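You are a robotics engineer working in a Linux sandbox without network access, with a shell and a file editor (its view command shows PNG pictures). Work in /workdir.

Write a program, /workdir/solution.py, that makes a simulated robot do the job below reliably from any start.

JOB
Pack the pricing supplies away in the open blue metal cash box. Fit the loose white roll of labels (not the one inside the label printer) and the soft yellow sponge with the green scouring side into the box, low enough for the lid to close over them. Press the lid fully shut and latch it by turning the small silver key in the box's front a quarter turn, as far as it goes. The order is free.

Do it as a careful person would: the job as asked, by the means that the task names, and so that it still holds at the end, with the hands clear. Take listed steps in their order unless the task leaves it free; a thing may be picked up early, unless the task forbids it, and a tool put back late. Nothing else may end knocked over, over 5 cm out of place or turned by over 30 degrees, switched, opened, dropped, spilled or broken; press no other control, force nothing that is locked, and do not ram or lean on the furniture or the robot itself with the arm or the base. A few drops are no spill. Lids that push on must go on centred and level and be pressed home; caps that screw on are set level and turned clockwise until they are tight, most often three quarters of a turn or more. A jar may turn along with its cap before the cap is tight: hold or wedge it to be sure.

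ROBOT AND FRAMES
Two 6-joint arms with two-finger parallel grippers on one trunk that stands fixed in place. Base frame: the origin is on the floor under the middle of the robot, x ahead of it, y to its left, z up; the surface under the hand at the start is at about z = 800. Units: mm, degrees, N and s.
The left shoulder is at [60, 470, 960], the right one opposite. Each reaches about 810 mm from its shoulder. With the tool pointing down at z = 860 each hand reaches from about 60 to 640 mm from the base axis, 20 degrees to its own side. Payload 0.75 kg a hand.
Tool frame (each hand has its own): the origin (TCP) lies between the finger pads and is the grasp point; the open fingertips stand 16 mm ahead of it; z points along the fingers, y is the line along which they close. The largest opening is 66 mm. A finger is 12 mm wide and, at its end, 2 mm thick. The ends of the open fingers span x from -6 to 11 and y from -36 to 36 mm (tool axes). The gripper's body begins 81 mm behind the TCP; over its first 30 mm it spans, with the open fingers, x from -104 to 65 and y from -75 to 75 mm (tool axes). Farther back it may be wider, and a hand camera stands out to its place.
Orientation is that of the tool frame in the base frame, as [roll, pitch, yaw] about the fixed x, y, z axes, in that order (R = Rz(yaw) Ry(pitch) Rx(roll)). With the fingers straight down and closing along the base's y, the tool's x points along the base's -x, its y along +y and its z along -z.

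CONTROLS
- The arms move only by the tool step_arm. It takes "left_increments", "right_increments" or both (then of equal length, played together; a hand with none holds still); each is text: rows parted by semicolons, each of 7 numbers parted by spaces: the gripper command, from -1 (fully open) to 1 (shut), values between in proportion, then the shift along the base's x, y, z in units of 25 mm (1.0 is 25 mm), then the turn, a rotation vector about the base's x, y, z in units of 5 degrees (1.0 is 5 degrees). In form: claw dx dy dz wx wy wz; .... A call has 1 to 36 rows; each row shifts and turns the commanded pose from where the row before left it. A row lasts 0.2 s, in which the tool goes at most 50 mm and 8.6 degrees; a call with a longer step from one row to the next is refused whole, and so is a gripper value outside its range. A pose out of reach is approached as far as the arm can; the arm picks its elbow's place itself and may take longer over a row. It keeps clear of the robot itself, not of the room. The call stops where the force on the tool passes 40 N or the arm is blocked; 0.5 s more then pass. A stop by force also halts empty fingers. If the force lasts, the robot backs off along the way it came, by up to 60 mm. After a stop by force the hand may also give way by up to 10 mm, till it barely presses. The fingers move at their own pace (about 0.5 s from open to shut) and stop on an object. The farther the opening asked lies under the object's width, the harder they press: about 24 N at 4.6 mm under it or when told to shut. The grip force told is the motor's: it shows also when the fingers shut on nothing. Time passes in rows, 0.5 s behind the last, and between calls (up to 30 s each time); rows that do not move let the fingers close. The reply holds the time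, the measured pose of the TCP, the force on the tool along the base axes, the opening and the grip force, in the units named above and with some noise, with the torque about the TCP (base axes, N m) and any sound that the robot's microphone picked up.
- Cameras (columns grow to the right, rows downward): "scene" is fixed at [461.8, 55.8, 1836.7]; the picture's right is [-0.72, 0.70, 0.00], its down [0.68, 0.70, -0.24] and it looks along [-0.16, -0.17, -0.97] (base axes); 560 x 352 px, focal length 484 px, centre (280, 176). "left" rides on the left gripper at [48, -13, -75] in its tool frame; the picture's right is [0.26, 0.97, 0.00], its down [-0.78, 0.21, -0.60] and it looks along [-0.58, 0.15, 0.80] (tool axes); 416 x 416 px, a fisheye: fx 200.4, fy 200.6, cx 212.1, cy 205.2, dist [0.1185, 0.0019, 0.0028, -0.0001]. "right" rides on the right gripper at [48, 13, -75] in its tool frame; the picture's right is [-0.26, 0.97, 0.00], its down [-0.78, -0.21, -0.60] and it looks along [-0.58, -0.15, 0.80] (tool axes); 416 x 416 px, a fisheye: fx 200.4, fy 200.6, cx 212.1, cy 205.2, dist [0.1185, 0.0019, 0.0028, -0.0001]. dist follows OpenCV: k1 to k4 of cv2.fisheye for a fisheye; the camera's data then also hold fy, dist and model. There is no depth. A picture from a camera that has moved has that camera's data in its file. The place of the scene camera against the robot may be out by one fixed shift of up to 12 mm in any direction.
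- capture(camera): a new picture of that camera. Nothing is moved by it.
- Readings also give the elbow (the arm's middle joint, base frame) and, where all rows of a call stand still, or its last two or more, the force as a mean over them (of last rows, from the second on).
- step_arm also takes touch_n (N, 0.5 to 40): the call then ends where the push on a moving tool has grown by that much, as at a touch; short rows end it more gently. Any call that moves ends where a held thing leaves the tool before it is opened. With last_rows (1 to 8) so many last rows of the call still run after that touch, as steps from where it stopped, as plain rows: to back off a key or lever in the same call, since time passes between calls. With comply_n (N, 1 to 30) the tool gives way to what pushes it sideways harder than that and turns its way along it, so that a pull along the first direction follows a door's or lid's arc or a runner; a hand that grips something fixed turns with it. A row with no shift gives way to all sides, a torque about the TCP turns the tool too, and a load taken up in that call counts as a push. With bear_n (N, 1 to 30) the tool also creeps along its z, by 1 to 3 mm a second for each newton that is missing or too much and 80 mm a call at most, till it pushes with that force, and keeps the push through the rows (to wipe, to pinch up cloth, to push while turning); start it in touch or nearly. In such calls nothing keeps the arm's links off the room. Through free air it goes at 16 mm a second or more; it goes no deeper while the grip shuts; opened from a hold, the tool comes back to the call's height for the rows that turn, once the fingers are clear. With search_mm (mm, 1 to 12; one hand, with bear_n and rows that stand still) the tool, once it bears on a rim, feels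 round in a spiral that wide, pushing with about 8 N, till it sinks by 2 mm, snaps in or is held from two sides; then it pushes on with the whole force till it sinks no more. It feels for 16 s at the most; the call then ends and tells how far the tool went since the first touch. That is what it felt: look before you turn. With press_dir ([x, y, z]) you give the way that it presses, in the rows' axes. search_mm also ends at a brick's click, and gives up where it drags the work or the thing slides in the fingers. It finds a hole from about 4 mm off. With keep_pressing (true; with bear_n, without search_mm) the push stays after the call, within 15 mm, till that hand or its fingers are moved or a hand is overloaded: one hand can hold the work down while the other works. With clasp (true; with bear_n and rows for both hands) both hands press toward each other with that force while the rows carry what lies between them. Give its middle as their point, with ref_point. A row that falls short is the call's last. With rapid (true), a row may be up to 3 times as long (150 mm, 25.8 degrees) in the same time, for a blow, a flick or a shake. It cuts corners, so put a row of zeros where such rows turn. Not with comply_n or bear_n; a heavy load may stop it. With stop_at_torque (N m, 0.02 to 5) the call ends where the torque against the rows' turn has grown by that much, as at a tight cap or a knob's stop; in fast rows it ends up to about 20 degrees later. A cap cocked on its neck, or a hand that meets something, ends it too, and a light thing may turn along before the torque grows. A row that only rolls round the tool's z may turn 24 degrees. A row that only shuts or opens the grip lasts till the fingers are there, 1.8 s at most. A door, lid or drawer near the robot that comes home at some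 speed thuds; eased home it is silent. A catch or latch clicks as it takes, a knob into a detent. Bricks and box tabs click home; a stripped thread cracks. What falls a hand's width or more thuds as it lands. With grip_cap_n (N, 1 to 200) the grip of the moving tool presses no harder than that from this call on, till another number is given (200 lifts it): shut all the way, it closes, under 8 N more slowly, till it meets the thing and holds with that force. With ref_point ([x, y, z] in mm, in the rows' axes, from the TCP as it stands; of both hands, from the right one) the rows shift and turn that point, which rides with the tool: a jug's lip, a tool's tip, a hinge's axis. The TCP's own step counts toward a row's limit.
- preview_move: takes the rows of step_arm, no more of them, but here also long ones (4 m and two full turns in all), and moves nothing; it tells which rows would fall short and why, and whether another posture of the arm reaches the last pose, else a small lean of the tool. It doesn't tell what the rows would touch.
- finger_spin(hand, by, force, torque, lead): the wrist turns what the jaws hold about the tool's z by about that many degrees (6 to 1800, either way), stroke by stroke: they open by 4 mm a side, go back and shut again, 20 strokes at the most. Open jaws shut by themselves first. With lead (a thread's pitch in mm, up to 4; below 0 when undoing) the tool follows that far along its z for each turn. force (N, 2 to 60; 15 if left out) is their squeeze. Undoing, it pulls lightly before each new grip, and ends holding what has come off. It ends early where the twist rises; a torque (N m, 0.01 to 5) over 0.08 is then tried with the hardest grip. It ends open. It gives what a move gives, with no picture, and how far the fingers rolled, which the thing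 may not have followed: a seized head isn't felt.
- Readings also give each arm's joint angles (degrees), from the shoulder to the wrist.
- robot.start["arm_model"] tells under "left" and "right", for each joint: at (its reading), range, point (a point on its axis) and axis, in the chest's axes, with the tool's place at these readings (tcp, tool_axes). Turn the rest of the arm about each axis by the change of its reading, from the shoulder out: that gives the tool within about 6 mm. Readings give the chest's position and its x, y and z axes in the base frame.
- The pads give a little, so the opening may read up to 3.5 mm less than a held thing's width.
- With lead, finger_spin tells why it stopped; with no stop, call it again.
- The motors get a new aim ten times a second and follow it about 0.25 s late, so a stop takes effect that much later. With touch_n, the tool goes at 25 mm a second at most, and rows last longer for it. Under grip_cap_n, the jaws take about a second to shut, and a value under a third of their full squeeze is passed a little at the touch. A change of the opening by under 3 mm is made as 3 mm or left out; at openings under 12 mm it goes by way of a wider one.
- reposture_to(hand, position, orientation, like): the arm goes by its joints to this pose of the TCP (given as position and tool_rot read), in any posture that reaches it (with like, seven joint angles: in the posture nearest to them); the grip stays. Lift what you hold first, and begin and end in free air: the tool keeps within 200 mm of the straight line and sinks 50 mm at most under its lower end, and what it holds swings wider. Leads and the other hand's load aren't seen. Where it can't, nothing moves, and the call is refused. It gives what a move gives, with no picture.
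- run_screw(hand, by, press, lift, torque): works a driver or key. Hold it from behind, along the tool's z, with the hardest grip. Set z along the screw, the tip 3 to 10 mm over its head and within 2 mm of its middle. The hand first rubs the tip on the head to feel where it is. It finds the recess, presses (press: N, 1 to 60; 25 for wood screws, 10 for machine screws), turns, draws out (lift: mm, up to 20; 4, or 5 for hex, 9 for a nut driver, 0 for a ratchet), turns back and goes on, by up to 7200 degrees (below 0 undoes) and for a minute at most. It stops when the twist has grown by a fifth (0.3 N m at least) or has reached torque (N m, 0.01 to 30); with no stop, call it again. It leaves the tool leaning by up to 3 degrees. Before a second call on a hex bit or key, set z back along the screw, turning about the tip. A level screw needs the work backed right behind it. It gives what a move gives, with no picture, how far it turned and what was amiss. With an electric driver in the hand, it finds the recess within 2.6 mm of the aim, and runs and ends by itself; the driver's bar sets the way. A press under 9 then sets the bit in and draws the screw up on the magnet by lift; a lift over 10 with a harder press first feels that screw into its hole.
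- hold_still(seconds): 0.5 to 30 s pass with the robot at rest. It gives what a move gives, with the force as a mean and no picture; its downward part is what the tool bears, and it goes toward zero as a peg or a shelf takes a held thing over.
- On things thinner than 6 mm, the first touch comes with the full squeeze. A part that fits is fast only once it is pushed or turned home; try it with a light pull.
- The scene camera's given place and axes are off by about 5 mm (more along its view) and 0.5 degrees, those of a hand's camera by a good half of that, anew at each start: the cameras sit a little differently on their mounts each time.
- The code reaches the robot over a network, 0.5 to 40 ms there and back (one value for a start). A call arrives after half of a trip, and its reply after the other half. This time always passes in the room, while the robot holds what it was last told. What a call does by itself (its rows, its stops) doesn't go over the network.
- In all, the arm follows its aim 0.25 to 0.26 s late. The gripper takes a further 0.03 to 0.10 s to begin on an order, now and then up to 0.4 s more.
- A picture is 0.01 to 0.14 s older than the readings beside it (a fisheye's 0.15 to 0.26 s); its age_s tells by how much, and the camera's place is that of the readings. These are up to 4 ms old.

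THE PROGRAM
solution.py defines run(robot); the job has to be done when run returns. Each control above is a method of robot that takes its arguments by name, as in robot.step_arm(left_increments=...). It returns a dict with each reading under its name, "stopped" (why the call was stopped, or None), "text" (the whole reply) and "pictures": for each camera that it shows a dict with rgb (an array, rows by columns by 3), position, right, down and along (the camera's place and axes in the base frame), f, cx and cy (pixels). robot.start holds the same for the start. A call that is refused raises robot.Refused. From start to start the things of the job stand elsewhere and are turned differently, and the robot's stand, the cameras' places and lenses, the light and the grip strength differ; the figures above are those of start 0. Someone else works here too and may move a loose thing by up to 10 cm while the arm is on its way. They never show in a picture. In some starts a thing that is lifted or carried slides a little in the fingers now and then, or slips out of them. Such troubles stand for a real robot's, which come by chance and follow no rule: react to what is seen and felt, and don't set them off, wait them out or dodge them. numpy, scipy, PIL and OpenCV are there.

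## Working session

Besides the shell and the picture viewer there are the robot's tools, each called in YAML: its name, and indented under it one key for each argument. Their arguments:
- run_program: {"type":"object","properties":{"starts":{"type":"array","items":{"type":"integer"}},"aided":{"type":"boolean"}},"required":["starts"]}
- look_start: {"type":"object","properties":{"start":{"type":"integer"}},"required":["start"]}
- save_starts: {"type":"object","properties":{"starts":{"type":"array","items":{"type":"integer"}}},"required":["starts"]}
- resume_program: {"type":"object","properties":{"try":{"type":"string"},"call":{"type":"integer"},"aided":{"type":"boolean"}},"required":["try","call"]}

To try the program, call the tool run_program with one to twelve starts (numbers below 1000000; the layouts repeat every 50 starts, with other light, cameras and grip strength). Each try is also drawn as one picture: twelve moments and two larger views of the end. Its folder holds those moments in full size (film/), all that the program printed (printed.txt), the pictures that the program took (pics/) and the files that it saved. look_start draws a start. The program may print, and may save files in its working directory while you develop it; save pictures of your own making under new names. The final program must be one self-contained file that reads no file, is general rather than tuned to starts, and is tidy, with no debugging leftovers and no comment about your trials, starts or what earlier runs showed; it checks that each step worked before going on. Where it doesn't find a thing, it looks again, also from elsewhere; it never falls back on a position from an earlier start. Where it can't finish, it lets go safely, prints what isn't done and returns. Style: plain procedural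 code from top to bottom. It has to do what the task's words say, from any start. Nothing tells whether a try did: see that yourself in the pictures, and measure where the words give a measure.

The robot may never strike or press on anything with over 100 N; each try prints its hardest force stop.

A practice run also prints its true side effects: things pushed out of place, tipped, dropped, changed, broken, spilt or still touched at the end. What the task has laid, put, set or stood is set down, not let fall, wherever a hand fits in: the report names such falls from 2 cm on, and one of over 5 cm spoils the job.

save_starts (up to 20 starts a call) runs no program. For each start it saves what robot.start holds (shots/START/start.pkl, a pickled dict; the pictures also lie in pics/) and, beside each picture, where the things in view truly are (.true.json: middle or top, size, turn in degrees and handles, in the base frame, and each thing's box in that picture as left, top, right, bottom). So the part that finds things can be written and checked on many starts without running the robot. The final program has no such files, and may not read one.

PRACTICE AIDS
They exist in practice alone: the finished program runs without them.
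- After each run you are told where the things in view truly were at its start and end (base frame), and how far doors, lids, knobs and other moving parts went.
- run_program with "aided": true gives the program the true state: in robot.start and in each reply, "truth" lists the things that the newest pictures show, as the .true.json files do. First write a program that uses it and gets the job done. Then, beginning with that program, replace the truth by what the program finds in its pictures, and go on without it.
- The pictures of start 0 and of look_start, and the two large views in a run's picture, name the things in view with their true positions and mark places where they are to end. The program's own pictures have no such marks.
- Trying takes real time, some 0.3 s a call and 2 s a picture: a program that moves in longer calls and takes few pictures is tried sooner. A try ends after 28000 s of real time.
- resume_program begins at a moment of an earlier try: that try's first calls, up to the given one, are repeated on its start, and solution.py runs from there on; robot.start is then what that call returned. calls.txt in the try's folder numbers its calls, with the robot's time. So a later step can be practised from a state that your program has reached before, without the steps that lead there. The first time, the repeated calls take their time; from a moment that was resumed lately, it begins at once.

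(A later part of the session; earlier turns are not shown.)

```bash
cd /workdir/dev; ls; wc -l p*_*.py logger.py; cat b.sh; cat p1_core.py p2_arm.py
```

```text
a.png
b.sh
base.py
ds.pkl
e1.py
e10.py
e2.py
e3.py
e4.py
e5.py
e6.py
e7.py
e8.py
e9.py
e9c.py
e_common.py
geo.py
lib.py
logger.py
m_left_0.png
m_left_12.png
m_left_24.png
m_right_0.png
m_right_12.png
m_right_24.png
m_scene_0.png
m_scene_12.png
m_scene_24.png
mklib.sh
mont.py
old
p1_core.py
p2_arm.py
p3_see.py
p4_things.py
p5_plan.py
p6_find.py
p7_pack.py
p8_lid.py
p9_key.py
replay.py
sheet.py
summ.py
t1.py
t10.py
t11.py
t12.py
t13.py
t14.py
t15.py
t16.py
t2.py
t3.py
t4.py
t5.py
t6.py
t7.py
t8.py
t9.py
tl.py
v_core.py
vw.py
  255 p1_core.py
  212 p2_arm.py
  115 p3_see.py
   80 p4_things.py
  221 p5_plan.py
   96 p6_find.py
   80 p7_pack.py
   67 p8_lid.py
   73 p9_key.py
   41 logger.py
 1240 total
#!/bin/bash
cd /workdir; cat dev/p[0-9]_*.py > dev/lib.py; cat dev/lib.py "$@" dev/logger.py > solution.py
import numpy as np
import cv2
from scipy.spatial.transform import Rotation

TABLE = 800.0
UP = np.array([0.0, 0.0, 1.0])

# Box frame: origin on the table under its middle, x toward the hinge, y to the left.
BOX_X, BOX_Y, BOX_H, HINGE_H, LID_H, LID_OPEN = 85.0, 125.0, 52.0, 53.0, 30.0, 105.0
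KEY = np.array([-108.0, 0.0, 27.0])
ROLL_R, ROLL_H, CORE_R = 29.0, 62.0, 12.0
SPONGE = np.array([46.5, 31.5, 31.0])  # half its length, half its width, its height
FLOOR = 3.0
CARRY = dict(roll=72.0, sponge=84.0)  # how high each is lifted to pass over the box's wall
SQUEEZE = dict(roll=20, sponge=6)


# ---------------------------------------------------------------- geometry

def unit(v):
    v = np.asarray(v, float)
    return v / (np.linalg.norm(v, axis=-1, keepdims=True) + 1e-12)


def turn(degrees):
    return cv2.Rodrigues(np.radians(np.asarray(degrees, float)))[0]


def turn_of(R):
    return np.degrees(Rotation.from_matrix(R).as_rotvec())


def frame(p=(0, 0, 0), R=None):
    T = np.eye(4)
    T[:3, 3] = p
    if R is not None:
        T[:3, :3] = R
    return T


def inv(T):
    return frame(-T[:3, :3].T @ T[:3, 3], T[:3, :3].T)


def apply(T, points):
    return np.asarray(points, float) @ T[:3, :3].T + T[:3, 3]


def nudge(x):
    return frame(x[:3], turn(x[3:6]))


def axes(z, y):
    z = unit(z)
    y = unit(np.asarray(y, float) - z * np.dot(y, z))
    return np.column_stack([np.cross(y, z), y, z])


def flat(x, y, yaw, z=TABLE):
    return frame([x, y, z], turn([0, 0, yaw]))


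def yaw_of(v):
    return np.degrees(np.arctan2(v[1], v[0]))


def lid_frame(angle):
    """Lid in the box frame: origin on the hinge, the shut lid lies along -x."""
    return frame([BOX_X, 0, HINGE_H], turn([0, angle, 0]))


# ---------------------------------------------------------------- pictures

def camera_frame(pic):
    u, _, v = np.linalg.svd(np.column_stack([pic["right"], pic["down"], pic["along"]]))
    return frame(pic["position"], u @ v)


def project(pic, X):
    if pic.get("model") == "fisheye":
        r = np.hypot(X[..., 0], X[..., 1]) + 1e-9
        t = np.minimum(np.arctan2(r, X[..., 2]), 1.7)
        k = pic["dist"]
        s = t * (1 + k[0] * t**2 + k[1] * t**4 + k[2] * t**6 + k[3] * t**8) / r
    else:
        s = 1 / np.maximum(X[..., 2], 1.0)
    return np.stack([pic["cx"] + pic["f"] * X[..., 0] * s,
                     pic["cy"] + pic.get("fy", pic["f"]) * X[..., 1] * s], -1)


def rays(pic, uv):
    uv = np.asarray(uv, float)
    x = (uv[..., 0] - pic["cx"]) / pic["f"]
    y = (uv[..., 1] - pic["cy"]) / pic.get("fy", pic["f"])
    if pic.get("model") != "fisheye":
        return unit(np.stack([x, y, np.ones_like(x)], -1))
    d = np.hypot(x, y) + 1e-9
    t, k = d.copy(), pic["dist"]
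    for _ in range(8):
        t -= ((t * (1 + k[0] * t**2 + k[1] * t**4 + k[2] * t**6 + k[3] * t**8) - d)
              / (1 + 3 * k[0] * t**2 + 5 * k[1] * t**4 + 7 * k[2] * t**6 + 9 * k[3] * t**8))
    return np.stack([x / d * np.sin(t), y / d * np.sin(t), np.cos(t)], -1)


def on_level(pic, camera, uv, z):
    d = rays(pic, uv) @ camera[:3, :3].T
    return camera[:3, 3] + d * ((z - camera[2, 3]) / np.minimum(d[..., 2], -1e-3))[..., None]


def sample(image, uv):
    uv = np.asarray(uv, np.float32)
    shape = uv.shape[:-1]
    uv = uv.reshape(-1, shape[-1], 2)
    out = cv2.remap(image, uv[..., 0], uv[..., 1], cv2.INTER_LINEAR, borderMode=cv2.BORDER_CONSTANT)
    return out.reshape(shape + image.shape[2:])


def prepare(pic):
    """Adds the colour measures that the searches use."""
    rgb = cv2.GaussianBlur(pic["rgb"].astype(np.float32), (0, 0), 0.6)
    r, g, b = rgb[..., 0], rgb[..., 1], rgb[..., 2]
    view = dict(pic, smooth=rgb, camera=camera_frame(pic))
    view["blue"] = np.clip(((b - g - 0.5 * np.abs(g - r)) / (b + 25) - 0.09) / 0.22, 0, 1)
    view["green"] = np.clip(((g - np.maximum(r, b)) / (g + 15) - 0.07) / 0.18, 0, 1)
    view["yellow"] = np.clip(((np.minimum(r, g) - b) / (g + 25) - 0.15) / 0.2, 0, 1) \
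        * np.clip(((g + 3) / (r + 3) - 0.72) / 0.08, 0, 1)
    view["free"] = np.zeros(r.shape, np.float32)
    view["free"][2:-2, 2:-2] = 1
    if pic.get("model") == "fisheye":
        rows, cols = np.indices(r.shape)
        view["free"][np.hypot(cols - pic["cx"], rows - pic["cy"]) > 232] = 0
    return view


def cover(view, points, grow=0):
    """Mask of the convex hull of points given in the camera frame."""
    points = np.asarray(points, float)
    pairs = np.linspace(points[:, None], points[None, :], 5).reshape(-1, 3)
    hull = cv2.convexHull(np.clip(project(view, pairs), -3000, 3000).astype(np.float32))
    mask = np.zeros(view["free"].shape, np.uint8)
    cv2.fillConvexPoly(mask, np.int32(np.round(hull)), 1)
    if grow:
        mask = cv2.dilate(mask, cv2.getStructuringElement(cv2.MORPH_ELLIPSE, (2 * grow + 1,) * 2))
    return mask > 0


# ---------------------------------------------------------------- fitting outlines

def find_edges(view, measure, uv, normal, reach):
    """Along each outward normal: where the measure drops, to a fraction of a pixel."""
    t = np.arange(-reach - 4, reach + 4.01, 0.5)
    line = uv[:, None] + t[None, :, None] * normal[:, None]
    values, free = sample(measure, line), sample(view["free"], line)
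    total = np.cumsum(np.pad(values, ((0, 0), (1, 0))), 1)
    k = np.arange(8, len(t) - 8)
    drop = (total[:, k] - total[:, k - 5] - total[:, k + 6] + total[:, k + 1]) / 5
    usable = np.minimum(np.minimum(free[:, k - 5], free[:, k + 5]), free[:, k]) > 0.99
    best = np.argmax(drop * usable * np.exp(-0.5 * (t[k] / reach) ** 2), 1)
    rows = np.arange(len(uv))
    strength = (drop * usable)[rows, best]
    fine = np.arange(-3, 3.01, 0.5)
    colours = sample(view["smooth"], uv[:, None] + (t[k][best][:, None] + fine)[..., None] * normal[:, None])
    way = colours[:, :3].mean(1) - colours[:, -3:].mean(1)
    slope = np.maximum(-np.diff(np.einsum("ijk,ik->ij", colours, unit(way)), axis=1), 0) ** 2 + 1e-9
    offset = t[k][best] + (slope * (fine[1:] - 0.25)).sum(1) / slope.sum(1)
    return offset, strength, sample(view["free"], uv[None])[0] > 0.99


def fit_outline(view, measure, outline, place, x, doubt, reaches, least=0.25):
    """Moves a model till its outline lies on the picture's edges.

    outline(x) gives model points, points a little along the outline and points inside it;
    place(x, points) takes them to the camera frame. doubt is the spread or covariance of x.
    """
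    size = len(x)
    x = np.append(np.asarray(x, float), 0.0)  # the last value is the blur's shift of all edges
    prior, doubt = x.copy(), np.asarray(doubt, float)
    trust = np.diag(np.append(np.zeros(size), 4.0))
    trust[:size, :size] = np.linalg.inv(doubt if doubt.ndim == 2 else np.diag(doubt**2))
    failed = dict(x=prior[:size], share=0.0, count=0)
    for reach in reaches:
        points, ahead, inside = outline(x[:size])
        if len(points) < 8:
            return failed
        uv = project(view, place(x[:size], points))
        along = unit(project(view, place(x[:size], ahead)) - uv)
        normal = np.stack([along[:, 1], -along[:, 0]], 1)
        outward = (normal * (uv - project(view, place(x[:size], inside)))).sum(1) > 0
        normal *= np.where(outward, 1, -1)[:, None]
        offset, strength, seen = find_edges(view, measure, uv, normal, reach)
        good = strength > least
        if good.sum() < 8:
            return failed
        goal, normal, points = (uv + offset[:, None] * normal)[good], normal[good], points[good]

        def misses(x):
            return ((project(view, place(x[:size], points)) - goal) * normal).sum(1) + x[size]

        scale = max(0.7, reach / 4)
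        for _ in range(4):
            miss = misses(x)
            J = np.stack([misses(x + 0.01 * e) - miss for e in np.eye(size + 1)], 1) / 0.01
            w = 1 / (1 + (miss / (1.5 * scale)) ** 2) ** 2 / (2.0 * scale) ** 2
            H = J.T @ (J * w[:, None]) + trust
            x = x - np.linalg.solve(H, J.T @ (w * miss) + trust @ (x - prior))
    near = np.abs(misses(x)) < 1.3
    return dict(x=x[:size], share=near.sum() / max(seen.sum(), near.sum(), 1), count=int(near.sum()),
                cov=np.linalg.inv(H)[:size, :size], edges=goal[near])


def block_outline(low, high, eye, step=6.0):
    """Outline of a block seen from eye, both in the block's frame."""
    low, high = np.asarray(low, float), np.asarray(high, float)
    points, ahead = [], []
    for a in range(3):
        b, c = (a + 1) % 3, (a + 2) % 3
        for vb, faces_b in ((low[b], eye[b] < low[b]), (high[b], eye[b] > high[b])):
            for vc, faces_c in ((low[c], eye[c] < low[c]), (high[c], eye[c] > high[c])):
                if faces_b != faces_c:
                    s = np.arange(low[a] + 3, high[a] - 2.9, step)
                    p = np.zeros((len(s), 3))
                    p[:, a], p[:, b], p[:, c] = s, vb, vc
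                    points.append(p)
                    ahead.append(p + np.eye(3)[a])
    if not points:
        return np.zeros((3, 0, 3))
    points = np.vstack(points)
    return np.array([points, np.vstack(ahead), points + unit((low + high) / 2 - points)])


def corners(low, high):
    return np.array([[x, y, z] for x in (low[0], high[0]) for y in (low[1], high[1]) for z in (low[2], high[2])])


def hits_block(low, high, eye, ways):
    ways = np.where(np.abs(ways) < 1e-9, 1e-9, ways)
    a, b = (np.asarray(low) - eye) / ways, (np.asarray(high) - eye) / ways
    leave = np.maximum(a, b).min(-1)
    return (np.minimum(a, b).max(-1) < leave) & (leave > 0)


def box_blocks(angle):
    return [(np.eye(4), np.array([-BOX_X, -BOX_Y, 0]), np.array([BOX_X, BOX_Y, BOX_H])),
            (lid_frame(angle), np.array([-2 * BOX_X, -BOX_Y, 0]), np.array([0, BOX_Y, LID_H]))]


def box_outline(eye, angle):
    """Outline of body and lid together, in the box frame."""
    blocks, parts = box_blocks(angle), []
    for (T, low, high), (other, other_low, other_high) in (blocks, blocks[::-1]):
        part = apply(T, block_outline(low, high, apply(inv(T), eye)))
        beyond = apply(inv(other), 3 * part[0] - 2 * part[2])
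        other_eye = apply(inv(other), eye)
        parts.append(part[:, ~hits_block(other_low, other_high, other_eye, beyond - other_eye)])
    return np.concatenate(parts, 1)


# ---------------------------------------------------------------- the arms

HANDS = ("left", "right")
JOINTS = [0, 1, 3, 4, 5, 6]
FRICTION = np.array([0.12, 1.0, 0.38, 0.15, 0.12, 0.15])  # degrees by which a joint trails its aim
TOOL_AXES = np.array([[0.0, 0, 1], [0, 1, 0], [-1, 0, 0]])
TIP = np.array([3.0, 0.0, 16.0])  # the middle of the fingers' end, in the tool frame
X, Y, Z = np.eye(3)

arms = {}
world = {}


class Trouble(Exception):
    """A step did not work out."""


def set_up(robot):
    """The belief holds, for each arm, 6 joint offsets, 4 sags and 3 camera turns; then the box's pose."""
    world.clear()
    arm_doubt = [1.2, 0.7, 0.7, 2.0, 2.0, 2.2, 0.05, 0.1, 0.4, 0.4, 0.3, 0.3, 0.3]
    world.update(robot=robot, lid=LID_OPEN, things={}, held=None, scene_shift=np.zeros(3), belief=np.zeros(30),
                 cov=np.diag(np.square(arm_doubt * 2 + [15.0, 15.0, 1.5, 2.0])))
    for index, hand in enumerate(HANDS):
        model = robot.start["arm_model"][hand]
        shoulder, elbow, wrist = np.array(model["point"])[[1, 3, 5]]
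        upper, fore = elbow - shoulder, wrist - elbow
        side = 1 if hand == "right" else -1
        eye = np.array([-0.577, -0.153 * side, 0.8025])
        across = np.array([-0.256 * side, 0.9667, 0.0])
        arms[hand] = dict(
            side=side, part=slice(13 * index, 13 * index + 13), limits=np.array(model["range"])[JOINTS],
            shoulder=shoulder + robot.start["chest position"], upper=np.linalg.norm(upper),
            fore=np.linalg.norm(fore), hand=np.linalg.norm(model["tcp"] - wrist),
            crank=model["at"][3] - np.degrees(np.arccos(unit(upper) @ unit(fore))),
            nominal=frame([48.2, 12.8 * side, -75.5], axes(eye, np.cross(eye, across))), mounts=[],
            aim=read_frame(robot.start, hand), droop=np.zeros(6), way=np.zeros(6), grip=-1.0, tuned=False)
        arms[hand]["mount"] = arms[hand]["nominal"]
    take_readings(robot.start)


def read_frame(reply, hand):
    return frame(reply[hand + "_position"],
                 Rotation.from_euler("xyz", reply[hand + "_tool_rot"], degrees=True).as_matrix())


def take_readings(reply):
    for hand, arm in arms.items():
        told = np.array(reply[hand + "_joint angles"])[JOINTS]
        q = inverse(hand, read_frame(reply, hand), told)
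        arm["q"] = q if q is not None and np.abs(q - told).max() < 1 else told
        arm["width"] = reply[hand + "_width"]
        arm["force"] = np.array(reply.get(hand + "_mean force", reply[hand + "_force"]))
    return reply


def forward(hand, q):
    """Tool frame, elbow, wrist and the joints' axes at these angles."""
    arm = arms[hand]
    swing = turn(Z * arm["side"] * q[0])
    elbow = arm["shoulder"] + arm["upper"] * (swing @ turn(Y * (q[1] - 90 + arm["crank"])))[:, 0]
    fore = swing @ turn(Y * (q[1] + q[2] - 90))
    wrist = elbow + arm["fore"] * fore[:, 0]
    rolled = fore @ turn(X * arm["side"] * q[3])
    R = rolled @ turn(Y * q[4]) @ turn(X * arm["side"] * q[5]) @ TOOL_AXES
    hinges = np.array([Z * arm["side"], swing[:, 1], swing[:, 1], fore[:, 0] * arm["side"],
                       rolled[:, 1], R[:, 2] * arm["side"]])
    return frame(wrist + arm["hand"] * R[:, 2], R), elbow, wrist, hinges


def inverse(hand, T, like=None):
    arm = arms[hand]
    d = T[:3, 3] - arm["hand"] * T[:3, 2] - arm["shoulder"]
    a, b, span = arm["upper"], arm["fore"], np.linalg.norm(d)
    if not 20 < span < a + b:
        return None
    bend = np.degrees(np.arccos((span**2 - a**2 - b**2) / (2 * a * b)))
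    rise = np.degrees(np.arcsin(d[2] / span) + np.arccos((span**2 + a**2 - b**2) / (2 * a * span)))
    first = [arm["side"] * yaw_of(d), 90 - arm["crank"] - rise, bend + arm["crank"]]
    W = (turn(Z * yaw_of(d)) @ turn(Y * (first[1] + first[2] - 90))).T @ T[:3, :3] @ TOOL_AXES.T
    last = np.degrees([arm["side"] * np.arctan2(W[1, 0], -W[2, 0]), np.arccos(np.clip(W[0, 0], -1, 1)),
                       arm["side"] * np.arctan2(W[0, 1], W[0, 2])])
    options = np.array([first + list(last), first + list(last * [1, -1, 1] + [180, 0, 180])])
    options[:, [3, 5]] = (options[:, [3, 5]] + 180) % 360 - 180
    return options[0 if like is None else np.argmin(np.abs(options - like).sum(1))]


def joint_errors(hand, q, belief):
    """By how much the links lie off the motors' angles: offsets, and sag under the arm's weight."""
    values = belief[arms[hand]["part"]]
    T, elbow, wrist, hinges = forward(hand, q)
    shoulder, palm = arms[hand]["shoulder"], 0.6 * wrist + 0.4 * T[:3, 3]
    moments = np.array([1.3 * (elbow - shoulder) / 2 + (elbow + wrist) / 2 + 1.1 * palm - 2.1 * shoulder,
                        (wrist - elbow) / 2 + 1.1 * (palm - elbow), 1.1 * (palm - wrist), 1.1 * (palm - wrist)])
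    torques = (np.cross(moments, -0.0098 * Z) * hinges[1:5]).sum(1)
    return values[:6] + np.concatenate([[0], values[6:10] * (torques - [6.5, 2.5, 0, 0]), [0]])


def tool(hand, q=None, belief=None):
    """Where the tool truly is."""
    q = arms[hand]["q"] if q is None else q
    return forward(hand, q + joint_errors(hand, q, world["belief"] if belief is None else belief))[0]


def angles_for(hand, T):
    """Motor angles that truly bring the tool to T; None where the arm can't take them well."""
    q = inverse(hand, T)
    if q is None:
        return None
    q = q - joint_errors(hand, q, world["belief"])
    low, high = arms[hand]["limits"].T
    return q if np.all(q > low + 4) and np.all(q < high - 4) and q[2] > 28 and q[4] > 10 else None


def send(hand, aims, rest, **options):
    arm, rows = arms[hand], []
    for aim in aims:
        shift = aim[:3, 3] - arm["aim"][:3, 3]
        twist = turn_of(aim[:3, :3] @ arm["aim"][:3, :3].T)
        parts = int(max(np.linalg.norm(shift) / 48, np.linalg.norm(twist) / 8.2)) + 1
        rows += [[arm["grip"], *(shift / 25 / parts), *(twist / 5 / parts)]] * parts
        arm["aim"] = aim
    rows += [[arm["grip"], 0, 0, 0, 0, 0, 0]] * rest
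    calls = (len(rows) - 1) // 36 + 1
    for chunk in np.array_split(np.array(rows), calls):
        text = "; ".join(" ".join("%.4f" % value for value in row) for row in chunk)
        reply = take_readings(world["robot"].step_arm(**{hand + "_increments": text}, **options))
        if reply["stopped"]:
            break
    if reply["stopped"]:
        arm["aim"], arm["way"] = read_frame(reply, hand), np.zeros(6)
    return reply


def follow(hand, path, free=True, rest=1, **options):
    """Drives through motor angles, leading each joint by its friction."""
    arm, aims = arms[hand], []
    mark = arm["q"].copy()
    for q in path:
        moved = np.abs(q - mark) > 0.12
        arm["way"] = np.where(moved, np.sign(q - mark), arm["way"])
        mark = np.where(moved, q, mark)
        aims.append(forward(hand, q + arm["droop"] + arm["way"] * FRICTION)[0])
    reply = send(hand, aims, rest, **options)
    if free and not reply["stopped"]:
        miss = path[-1] - arm["q"]
        if abs(arm["q"][4]) < 25:  # with a nearly straight wrist only the sum of its two rolls tells
            miss[[3, 5]] = (miss[3] + miss[5]) / 2
        arm["droop"] = np.clip(arm["droop"] + miss, -5, 5)
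    return reply


def between(A, B, step):
    """Poses on the straight way from A to B, step mm apart at most."""
    twist = turn_of(B[:3, :3] @ A[:3, :3].T)
    count = int(max(np.linalg.norm(B[:3, 3] - A[:3, 3]) / step, np.linalg.norm(twist) / min(6, step / 2))) + 1
    return [frame(A[:3, 3] + (B[:3, 3] - A[:3, 3]) * t, turn(twist * t) @ A[:3, :3])
            for t in np.arange(1, count + 1) / count]


def path_through(hand, poses):
    path = [angles_for(hand, T) for T in poses]
    if any(q is None for q in path) or np.abs(np.diff(path, axis=0)).max(initial=0) > 60:
        return None
    return path


def line(hand, goals, step=15.0, **options):
    """Straight moves through the goals."""
    poses = [tool(hand)]
    for goal in goals:
        poses += between(poses[-1], goal, step)
    path = path_through(hand, poses[1:])
    if path is None:
        raise Trouble("the %s arm can't reach that far" % hand)
    return follow(hand, path, **options)


def settle(hand, goal, within=1.2, tries=4):
    for _ in range(tries):
        if np.linalg.norm(tool(hand)[:3, 3] - goal[:3, 3]) < within:
            break
        line(hand, [goal])


def set_fingers(hand, width, force=200):
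    """Opens or shuts to this width; a stop on the way is tried again."""
    arm = arms[hand]
    arm["grip"], aim = 1 - width / 33, arm["aim"]
    for _ in range(3):
        if not send(hand, [] if arm["aim"] is aim else [aim], 3, grip_cap_n=force)["stopped"]:
            break


def shifted(T, shift):
    return frame(T[:3, 3] + shift, T[:3, :3])


def tip_at(point, R):
    return frame(np.asarray(point, float) - R @ TIP, R)


def raise_hand(hand, rise):
    """Goes up, and toward the shoulder too where straight up is out of reach."""
    inward = unit((arms[hand]["shoulder"] - tool(hand)[:3, 3]) * [1, 1, 0])
    for back in (0, 15, 30, 50):
        goal = shifted(tool(hand), rise * Z + back * inward)
        if angles_for(hand, goal) is not None:
            break
    return line(hand, [goal], 10)
```

```bash
cd /workdir/dev; cat p3_see.py p4_things.py
```

```text
# ---------------------------------------------------------------- seeing the fingers and the box

FINGER_NEAR = [(-6.6, -30), (-2.5, 16.0), (8.1, 15.7), (24.4, -30)]  # x, z of the open finger's outline
FINGER_FAR = [(-10.7, -30), (-1.5, 14.2), (8.5, 14.2), (22.4, -30)]


def measure_mount(hand, view):
    """Finds from the open fingers' outline how the camera sits on the hand."""
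    arm, parts = arms[hand], []
    for corners, y in ((FINGER_NEAR, 33 * arm["side"]), (FINGER_FAR, -33 * arm["side"])):
        c = np.array([[x, y, z] for x, z in corners])
        for a, b, t in ((c[0], c[1], np.linspace(0, 0.93, 14)), (c[1], c[2], np.linspace(0.25, 0.75, 5)),
                        (c[3], c[2], np.linspace(0, 0.9, 14))):
            p = a + (b - a) * t[:, None]
            parts.append([p, p + unit(b - a), p + unit(c.mean(0) - p)])
    outline = np.concatenate(parts, 1)
    dark = np.clip((105 - view["smooth"].max(2)) / 45, 0, 1) * (1 - view["blue"])
    fit = fit_outline(view, dark, lambda x: outline, lambda x, p: apply(inv(shifted(arm["nominal"], x)), p),
                      np.zeros(3), [3, 3, 3], (14, 14, 8, 4, 2, 2))
    if fit["share"] > 0.7:
        arm["mounts"].append(fit["x"])
        arm["mount"] = shifted(arm["nominal"], np.median(arm["mounts"], 0))


def finger_blocks(width):
    """Corner points of the fingers and their carriages, in the tool frame."""
    blocks = []
    for s in (1, -1):
        blocks.append([[x, s * (width / 2 + y), z] for x, y, z in (
            (-2, 0, 16), (8, 0, 16), (8, 2, 16), (-2, 2, 16), (-13, 0, -56), (30, 0, -56), (30, 22, -50), (-13, 22, -50))])
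        blocks.append([[x, s * (width / 2 + y), z] for x in (-12, 33) for y in (0, 32) for z in (-52, -80)])
    return np.array(blocks)


def eye_frame(hand, belief):
    """The hand's pose as its camera has it; the camera itself is this times the mount."""
    return tool(hand, None, belief) @ frame(R=turn(belief[arms[hand]["part"]][10:]))


def look(camera, pic=None):
    view = prepare(pic or world["robot"].capture(camera=camera)["pictures"][camera])
    view["hand"] = camera if camera in HANDS else None
    hidden = view["smooth"].max(2) < 60
    if view["hand"]:
        arm = arms[camera]
        if arm["width"] > 65 and len(arm["mounts"]) < 7:
            measure_mount(camera, view)
        view["camera"] = eye_frame(camera, world["belief"]) @ arm["mount"]
        hidden = np.any([cover(view, apply(inv(arm["mount"]), block), 7)
                         for block in finger_blocks(arm["width"])], 0) & (view["smooth"].max(2) < 110)
    else:
        view["camera"] = shifted(view["camera"], world["scene_shift"])
    view["free"][hidden & (view["blue"] < 0.5) & (view["green"] < 0.5)] = 0
    return view


def box_frame(belief=None):
    x, y, yaw, rise = (world["belief"] if belief is None else belief)[26:]
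    return flat(x, y, yaw, TABLE + rise)


def search_box(view):
    """Lays the box over the picture's blue at many places and turns; gives the best as x, y, yaw."""
    across = np.linspace(-BOX_Y + 6, BOX_Y - 6, 9)
    body = [[x, y, BOX_H] for x in np.linspace(-BOX_X + 6, BOX_X - 6, 7) for y in across]
    lid = [[-a, y, LID_H / 2] for a in np.linspace(20, 2 * BOX_X - 6, 5) for y in across]
    points = np.vstack([body, apply(lid_frame(world["lid"]), lid)])
    votes = cv2.GaussianBlur((view["blue"] - 0.4) * view["free"], (0, 0), 1.5)
    places = np.mgrid[300:721:10, -350:351:10, 0:1].reshape(3, -1).T
    best, to_camera = (0.15, None), inv(view["camera"])
    for yaw in np.arange(-30, 31, 5):
        scores = sample(votes, project(view, apply(to_camera, places[:, None] + apply(flat(0, 0, yaw), points)))).mean(1)
        if scores.max() > best[0]:
            best = (scores.max(), [*places[scores.argmax(), :2], yaw])
    return best[1]


def fit_box_from_above(view, guess):
    def outline(x):
        return box_outline(apply(inv(flat(*x)), view["camera"][:3, 3]), world["lid"])

    return fit_outline(view, view["blue"], outline, lambda x, p: apply(inv(view["camera"]) @ flat(*x), p),
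                       [*guess, TABLE], [30, 30, 10, 15], (12, 8, 5, 3, 3))


def doubt_box(spread, yaw_spread):
    world["cov"][[26, 27, 28], [26, 27, 28]] += np.square([spread, spread, yaw_spread])


def sight_box(view):
    """Fits the box in a hand's picture, and learns from it the box's place and the arm's errors."""
    hand, belief, cov = view["hand"], world["belief"], world["cov"]
    mount = arms[hand]["mount"]

    def seen_from_box(belief):
        return inv(box_frame(belief)) @ eye_frame(hand, belief)

    expected = seen_from_box(belief)
    changes = [inv(expected) @ seen_from_box(belief + 0.01 * e) for e in np.eye(len(belief))]
    J = np.array([[*T[:3, 3], *turn_of(T[:3, :3])] for T in changes]).T / 0.01
    spread = J @ cov @ J.T + np.diag(np.square([1.5] * 3 + [0.4] * 3))
    fit = max((fit_outline(view, view["blue"],
                           lambda x: box_outline((expected @ nudge(x) @ mount)[:3, 3], world["lid"]),
                           lambda x, p: apply(inv(expected @ nudge(x) @ mount), p), np.zeros(6), spread, reaches)
               for reaches in ((30, 30, 20, 12, 6, 3, 3), (12, 8, 5, 3, 3))), key=lambda fit: fit["count"])
    if fit["share"] < 0.6 or fit["count"] < 40 or fit["x"] @ np.linalg.solve(spread, fit["x"]) > 60:
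        return None
    gain = cov @ J.T @ np.linalg.inv(spread)
    world["belief"] = belief + gain @ fit["x"]
    world["cov"] = cov - gain @ (spread - fit["cov"]) @ gain.T
    eye = eye_frame(hand, world["belief"])
    view["camera"] = eye @ mount
    return eye @ inv(expected @ nudge(fit["x"]))


# ---------------------------------------------------------------- seeing the roll and the sponge

def overhead(view, z, window, step):
    """Points on a level within window (x from, x to, y from, y to), and their pixels."""
    grid = np.mgrid[window[0]:window[1]:step, window[2]:window[3]:step, z:z + 1][..., 0].transpose(1, 2, 0)
    return grid, project(view, apply(inv(view["camera"]), grid))


def offsets(step, reach=75):
    return np.mgrid[-(reach // step):reach // step + 1, -(reach // step):reach // step + 1] * float(step)


def mean_over(image, mask):
    return cv2.filter2D(image, -1, (mask / mask.sum()).astype(np.float32))


def circle(radius, z, count=36):
    a = np.linspace(0, 2 * np.pi, count, endpoint=False)
    return np.array([np.column_stack([r * np.cos(a + da), r * np.sin(a + da), np.full(count, z)])
                     for r, da in ((radius, 0), (radius, 0.05), (radius - 1, 0))])


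def find_standing_roll(view, window, floor):
    """A dark core in an even white ring that is brighter than its surroundings."""
    grid, uv = overhead(view, floor + ROLL_H, window, 3)
    white, r = sample(view["smooth"].min(2), uv), np.hypot(*offsets(3, 45))
    ring = (r > 17) & (r < 25)
    level = mean_over(white, ring) + 10
    score = (cv2.erode(white, ring.astype(np.uint8)) - mean_over(white, r < 8)) / level
    score *= np.clip((level / (mean_over(white, (r > 33) & (r < 45)) + 10) - 0.95) / 0.2, 0, 1)
    best = np.unravel_index(score.argmax(), score.shape)
    if score[best] < 0.3:
        return None
    dark = np.clip(1 - view["smooth"].min(2) / level[best], 0, 1)
    fit = fit_outline(dict(view, free=np.ones_like(dark)), dark, lambda x: circle(CORE_R, ROLL_H),
                      lambda x, p: apply(inv(view["camera"]), p + [x[0], x[1], floor]),
                      grid[best][:2], [8, 8], (6, 3, 2), 0.15)
    if fit["share"] < 0.6:
        return None
    return dict(pose=flat(*fit["x"], 0, floor), half=np.array([ROLL_R, ROLL_R]), height=ROLL_H, round=True)


def search_block(view, measure, window, z, half):
    """The place and turn at which a rectangle is best filled, with little around it."""
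    grid, uv = overhead(view, z, window, 4)
    free, image = sample(view["free"], uv), sample(measure * view["free"], uv)
    u, v = offsets(4)
    best = (0.0, None)
    for yaw in range(0, 180, 10):
        c, s = np.cos(np.radians(yaw)), np.sin(np.radians(yaw))
        out = np.maximum(np.abs(c * u + s * v) - half[0], np.abs(c * v - s * u) - half[1])
        inside, around = out < -2, (out > 4) & (out < 16)
        score = (mean_over(image, inside) / np.maximum(mean_over(free, inside), 0.7)
                 - 1.2 * mean_over(image, around) / np.maximum(mean_over(free, around), 0.5))
        if score.max() > best[0]:
            best = (score.max(), [*grid[np.unravel_index(score.argmax(), score.shape)][:2], yaw])
    return best


def find_sponge(view, window, floor):
    """A green or yellow block, flat or on its long side."""
    measure = np.maximum(view["green"], view["yellow"])
    length, width, thick = SPONGE
    for half, height, top in (((length, width), thick, view["green"]), ((length, width), thick, measure),
                              ((length, thick / 2), 2 * width, measure)):
        score, guess = search_block(view, top, window, floor + height - 4, half)
        if score < 0.65:
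            continue

        def outline(x):
            eye = apply(inv(flat(*x)), view["camera"][:3, 3])
            return block_outline([-half[0], -half[1], 2], [*half, height], eye, 4.0)

        fit = fit_outline(view, measure, outline, lambda x, p: apply(inv(view["camera"]) @ flat(*x), p),
                          [*guess, floor], [12, 12, 10, 2], (12, 8, 4, 3))
        if fit["share"] > 0.5:
            return dict(pose=flat(*fit["x"][:3], floor), half=np.array(half), height=height, round=False)
    return None
```

```bash
cd /workdir/dev; cat p5_plan.py p6_find.py
```

```text
# ---------------------------------------------------------------- keeping clear

def cage(*rings):
    """Points on the edges of a body given by its cross-sections (x from, x to, y from, y to, z)."""
    corners = np.array([[[x0, y0, z], [x1, y0, z], [x1, y1, z], [x0, y1, z]] for x0, x1, y0, y1, z in rings], float)
    starts = np.vstack([*corners, *corners[:-1]])
    ends = np.vstack([*np.roll(corners, 1, 1), *corners[1:]])
    return np.vstack([np.linspace(a, b, int(np.linalg.norm(b - a) / 9) + 2)[:-1] for a, b in zip(starts, ends)]
                     + [corners[-1]])


FINGER = cage((-2, 8, 0, 2, 16), (-6, 14, 0, 9, -2), (-22, 31, 0, 25, -42), (-18, 28, 0, 25, -76))
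BODY = np.vstack([cage((-23, 23, -76, 76, -76), (-23, 23, -76, 76, -97)),
                  cage((30, 66, -23, 23, -72), (30, 66, -23, 23, -90)),
                  cage((-112, -62, -24, 24, -100), (-112, -35, -24, 24, -135)),
                  cage((-35, 30, -25, 25, -90), (-35, 35, -35, 35, -220))])


def hand_points(width):
    finger = FINGER + Y * width / 2
    return np.vstack([finger, finger * [1, -1, 1], BODY])


def block_gap(points, low, high):
    out = np.maximum(np.asarray(low) - points, points - np.asarray(high))
    return (np.linalg.norm(np.maximum(out, 0), axis=1) + np.minimum(out.max(1), 0)).min()


def thing_points(thing):
    """Points on a thing's outside, in its own frame."""
    if thing["round"]:
        return np.vstack([circle(ROLL_R, z, 20)[0] for z in (0, ROLL_H)])
    x, y = thing["half"]
    return cage((-x, x, -y, y, 0), (-x, x, -y, y, thing["height"]))


def gap_to_things(points, but=None):
    return min([block_gap(apply(inv(thing["pose"]), points), [*-thing["half"], 0], [*thing["half"], thing["height"]])
                for name, thing in world["things"].items() if name != but] + [100.0])


def gap_to_box(points):
    points = apply(inv(box_frame()), points)
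    out = np.abs(points[:, :2]) - [BOX_X, BOX_Y]
    beside = np.linalg.norm(np.maximum(out, 0), axis=1) - np.minimum(out.max(1) + 2, 0)
    walls = np.hypot(beside, np.maximum(points[:, 2] - BOX_H, 0)).min()
    lid = block_gap(apply(inv(lid_frame(world["lid"])), points), [-2 * BOX_X - 8, -BOX_Y, 0], [0, BOX_Y, LID_H])
    return min(walls, lid, block_gap(points, KEY - 13, KEY + [23, 13, 13]))


def room(T, width, but=None):
    """The gripper's least distance from the box, the things and, but for its fingers, the table."""
    points = apply(T, hand_points(width))
    return min(gap_to_box(points), gap_to_things(points, but), apply(T, BODY)[:, 2].min() - box_frame()[2, 3])


def clutter_under(T):
    """How much of the gripper would stand before other coloured things in the scene's picture."""
    view = world["scene"]
    points = apply(T, hand_points(66))
    return sample(view["clutter"], project(view, apply(inv(view["camera"]), points))[None]).mean()


def strain(hand, poses):
    """Grows as the arm nears its limits at one of these poses; infinite where it can't reach."""
    path = [angles_for(hand, T) for T in poses]
    if any(q is None for q in path) or np.abs(np.diff(path, axis=0)).max(initial=0) > 120:
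        return np.inf
    return max(np.maximum([48 - q[2], 30 - q[4], q[4] - 108, abs(q[3]) - 120, abs(q[5]) - 120], 0)
               @ [0.4, 0.5, 0.3, 0.2, 0.2] for q in path)


def rest_pose(hand):
    return frame([240, -400 * arms[hand]["side"], 1060], axes(-Z, Y))


def travel(hand, goal, step=35.0, load=None):
    """Goes through free air by the simplest route that keeps clear; load gives a held thing's points."""
    arm, start = arms[hand], tool(hand)
    points = hand_points(arm["width"])
    points = points if load is None else np.vstack([points, load])

    def gaps(T):
        placed = apply(T, points)
        return np.array([gap_to_box(placed), placed[:, 2].min() - TABLE - 65])

    ends = [(T[:3, 3], gaps(T) - 4) for T in (start, goal)]

    def spare(T):
        needed = np.min([gap + 0.15 * np.linalg.norm(T[:3, 3] - p) for p, gap in ends] + [[25, 25]], 0)
        return (gaps(T) - needed).min()

    middle, best = frame([270, -220 * arm["side"], 1040], axes(-Z, Y)), (-np.inf, None)
    leave = [[]] + [[shifted(start, way)] for way in (50 * Z, -70 * start[:3, 2], [-50, 0, 100])]
    arrive = [[]] + [[shifted(goal, way)] for way in (50 * Z, -70 * goal[:3, 2], [-50, 0, 100])]
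    for stops in sorted((a + via + b for via in ([], [middle]) for a in leave for b in arrive), key=len):
        corners = [arm["q"]] + [angles_for(hand, T) for T in stops + [goal]]
        if any(q is None for q in corners):
            continue
        path = []
        for a, b in zip(corners, corners[1:]):
            length = np.linalg.norm(np.diff([tool(hand, q)[:3, 3] for q in np.linspace(a, b, 5)], axis=0), axis=1).sum()
            path += list(np.linspace(a, b, int(max(length, 5 * np.abs(b - a).max()) / step) + 2)[1:])
        least = min(spare(tool(hand, q)) for q in path)
        if least > best[0]:
            best = (least, path)
        if least >= 0:
            break
    if best[0] < -10:
        raise Trouble("the %s arm finds no free way" % hand)
    reply = follow(hand, best[1], rest=2)
    if reply["stopped"]:
        raise Trouble("the %s arm was stopped: %s" % (hand, reply["stopped"]))


def park(hand):
    if np.linalg.norm(tool(hand)[:3, 3] - rest_pose(hand)[:3, 3]) > 40:
        travel(hand, rest_pose(hand))


# ---------------------------------------------------------------- planning a carry

def tip_height(thing):
    return max(8.0, thing["height"] - 38)


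def grips_for(thing):
    """Ways to hold the thing, each as a cost and the tool in the thing's frame.

    A sponge that lies flat is as wide as the fingers open, so it is taken across a corner.
    """
    for tilt in (0, 12, 24, 34, 44):
        for side in (1, -1):
            if thing["half"][1] > 30:
                back = unit([-1, side, 0])
                point, cost = [-48, 33 * side, 0] - 17 * back, 0.4 * tilt + 1.5 * max(0, tilt - 24)
                across = np.cross(back, Z)
            else:
                back, point, cost, across = -X, np.zeros(3), 0.4 * tilt + 6 * (side < 0), Y * side
            slope = np.tan(np.radians(tilt))
            yield cost, tip_at(point + tip_height(thing) * Z - 12 * slope * back, axes(-Z - slope * back, across))


def hover(thing, grip, above):
    """The gripping pose raised till the fingertips are this far above the thing."""
    return shifted(grip, Z * (thing["height"] - tip_height(thing) + above))


def inside_box(thing, pose):
    """By how much a thing at this pose (in the box frame) keeps off the walls and the lock."""
    points = apply(pose, thing_points(thing))
    lock = block_gap(points * [1, 1, 0], [-BOX_X, -22, 0], [-BOX_X + 26, 22, 0])
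    return min((np.array([BOX_X, BOX_Y]) - 2 - np.abs(points[:, :2])).min(), lock)


def tightness(gap):
    return 0.25 * max(0, 23 - gap) ** 2


def best_pick(hand, name, grip):
    """The cost and the thing's frame for the best way to take it with this grip."""
    thing, options = world["things"][name], []
    outward = yaw_of(thing["pose"][:3, 3] - arms[hand]["shoulder"])
    for yaw in range(0, 360, 20 if thing["round"] else 180):
        pose = thing["pose"] @ flat(0, 0, yaw, 0)
        T = pose @ grip
        cost = strain(hand, [T, hover(thing, T, 70), shifted(T, CARRY[name] * Z)])
        if np.isfinite(cost):
            cost += 0.5 * tightness(min(room(T, 66, name), room(hover(thing, T, 10), 66, name)))
            cost += 80 * clutter_under(T) + 3 * abs(np.sin(np.radians(yaw_of(pose[:3, 0]) - outward))) * thing["round"]
            cost += 0.03 * np.linalg.norm(turn_of(T[:3, :3] @ rest_pose(hand)[:3, :3].T))
            options.append((cost, yaw, pose))
    return min(options)[::2] if options else (np.inf, None)


def spots_in_box(name):
    """Places for the thing in its half of the box, in the box frame, each with a cost."""
    thing, box = world["things"][name], box_frame()
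    for x, y, yaw in np.mgrid[-32:15:14, 48:85:12, -120:121:15].reshape(3, -1).T:
        spot = flat(x, -y if name == "roll" else y, yaw, FLOOR)
        margin = min(inside_box(thing, spot), gap_to_things(apply(box @ spot, thing_points(thing)), name), y - 32)
        if margin > 10:
            yield spot, max(0, 22 - margin) + 0.01 * abs(yaw)


def spots_between_hands(name):
    """Free places on the table before the box that both hands reach."""
    thing, box = world["things"][name], box_frame()
    for x, y, yaw in np.mgrid[-250:-169:20, -60:61:30, -120:121:20].reshape(3, -1).T:
        pose = flat(box[0, 3] + x, y, yaw, box[2, 3])
        points = apply(pose, thing_points(thing))
        if points[:, 0].min() > 230 and min(gap_to_box(points) - 35, gap_to_things(points, name)) > 30:
            yield inv(box) @ pose, 0.05 * abs(y - box[1, 3])


def best_place(hand, name, grip, spots):
    """The cost and the spot for the best way to set the thing down with this grip."""
    options = []
    for spot, cost in spots:
        T = box_frame() @ spot @ grip
        if inverse(hand, shifted(T, CARRY[name] * Z)) is not None:
            cost += strain(hand, [T, shifted(T, CARRY[name] * Z)])
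            if np.isfinite(cost):
                cost += tightness(min(room(T, 66, name), room(shifted(T, CARRY[name] * Z), 66, name)))
                options.append((cost, len(options), spot))
    return min(options)[::2] if options else (np.inf, None)


def best_carry(name, spots):
    """The cost, the hand and the grip with which the thing is best brought to one of the spots."""
    best = (np.inf, None, None)
    for grip_cost, grip in grips_for(world["things"][name]):
        for hand in HANDS:
            cost = grip_cost + best_pick(hand, name, grip)[0]
            if cost < best[0]:
                cost += best_place(hand, name, grip, spots)[0]
            if cost < best[0]:
                best = (cost, hand, grip)
    return best


# ---------------------------------------------------------------- finding things

def move_box_belief(x, y, yaw):
    world["belief"] = np.concatenate([world["belief"][:26], [x, y, yaw], world["belief"][29:]])
    world["cov"] = world["cov"].copy()
    doubt_box(15, 3)


def box_from_above(view):
    guess = search_box(view)
    fit = fit_box_from_above(view, guess) if guess else dict(share=0)
    return fit["x"] if fit["share"] > 0.3 else None


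def sight(hand):
    return sight_box(look(hand))


def viewpoints(hand):
    """Reachable poses from which the hand's camera sees the whole box."""
    box, side = box_frame(), arms[hand]["side"]
    for swing, distance, pitch, roll in ((10, 270, 45, 0), (45, 250, 60, 25), (45, 260, 54, -30), (15, 235, 42, 10),
                                         (55, 300, 52, 0), (35, 310, 46, -20), (60, 330, 48, 25), (25, 340, 42, 10)):
        d = box[:3, :3] @ turn(Z * swing * side) @ turn(Y * pitch) @ X
        T = frame(apply(box, [-10, 0, 0]) - distance * d, axes(d, np.cross(Z, d)) @ turn(Z * roll * side))
        if strain(hand, [T]) < 8:
            yield T


def take_turn(hand):
    """Puts the other hand away. At a hand's first turn, learns its errors from views of the box."""
    park(HANDS[hand == "left"])
    if arms[hand]["tuned"]:
        return
    set_fingers(hand, 66)
    seen = 0
    for T in viewpoints(hand):
        travel(hand, T)
        seen += sight(hand) is not None
        if seen == 4:
            break
    if seen < 2:
        raise Trouble("the %s hand's camera doesn't make out the box" % hand)
    arms[hand]["tuned"] = True


def look_over_table():
    """Takes the scene's picture with both hands away; notes the box and what else stands about."""
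    for hand in HANDS:
        park(hand)
    view = look("scene")
    found = box_from_above(view)
    if found is not None:
        shift = box_frame()[:3, 3] - found[[0, 1, 3]]
        if not world["scene_shift"].any() and any(arm["tuned"] for arm in arms.values()) and np.hypot(*shift[:2]) < 30:
            world["scene_shift"] = shift
            view["camera"] = shifted(view["camera"], shift)
        elif np.hypot(*shift[:2]) > 15:
            move_box_belief(*found[:3])
    high, low = view["smooth"].max(2), view["smooth"].min(2)
    clutter = ((high - low) / (high + 20) > 0.35) & (view["blue"] < 0.3)
    view["clutter"] = cv2.GaussianBlur(cv2.dilate(clutter.astype(np.float32), np.ones((7, 7))), (0, 0), 3)
    world["scene"] = view
    return view


def find_thing(name, view, window):
    thing = (find_standing_roll if name == "roll" else find_sponge)(view, window, box_frame()[2, 3] + 1)
    if thing:
        world["things"][name] = thing
    return thing


def around(point, reach):
    return point[0] - reach, point[0] + reach, point[1] - reach, point[1] + reach


def locate(name):
    """Looks for a thing from above, then with the hands' cameras along the table."""
    view = look_over_table()
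    x, y = box_frame()[:2, 3]
    table = (130, x + 190, y - 560, y + 520)
    thing = find_thing(name, view, table)
    for hand in HANDS[::-1] if name == "roll" else HANDS:
        for ahead, aside in ((260, 330), (300, 150), (380, 380), (200, 460)):
            if thing is None:
                take_turn(hand)
                travel(hand, frame([ahead, -aside * arms[hand]["side"], 1040], axes([0.45, 0, -1], Y)))
                thing = find_thing(name, look(hand), table)
    if thing is None:
        world["things"].pop(name, None)
        raise Trouble("the %s is nowhere to be seen" % name)
    view["clutter"][cover(view, apply(inv(view["camera"]) @ thing["pose"], thing_points(thing)[::4]), 14)] = 0
    return thing
```

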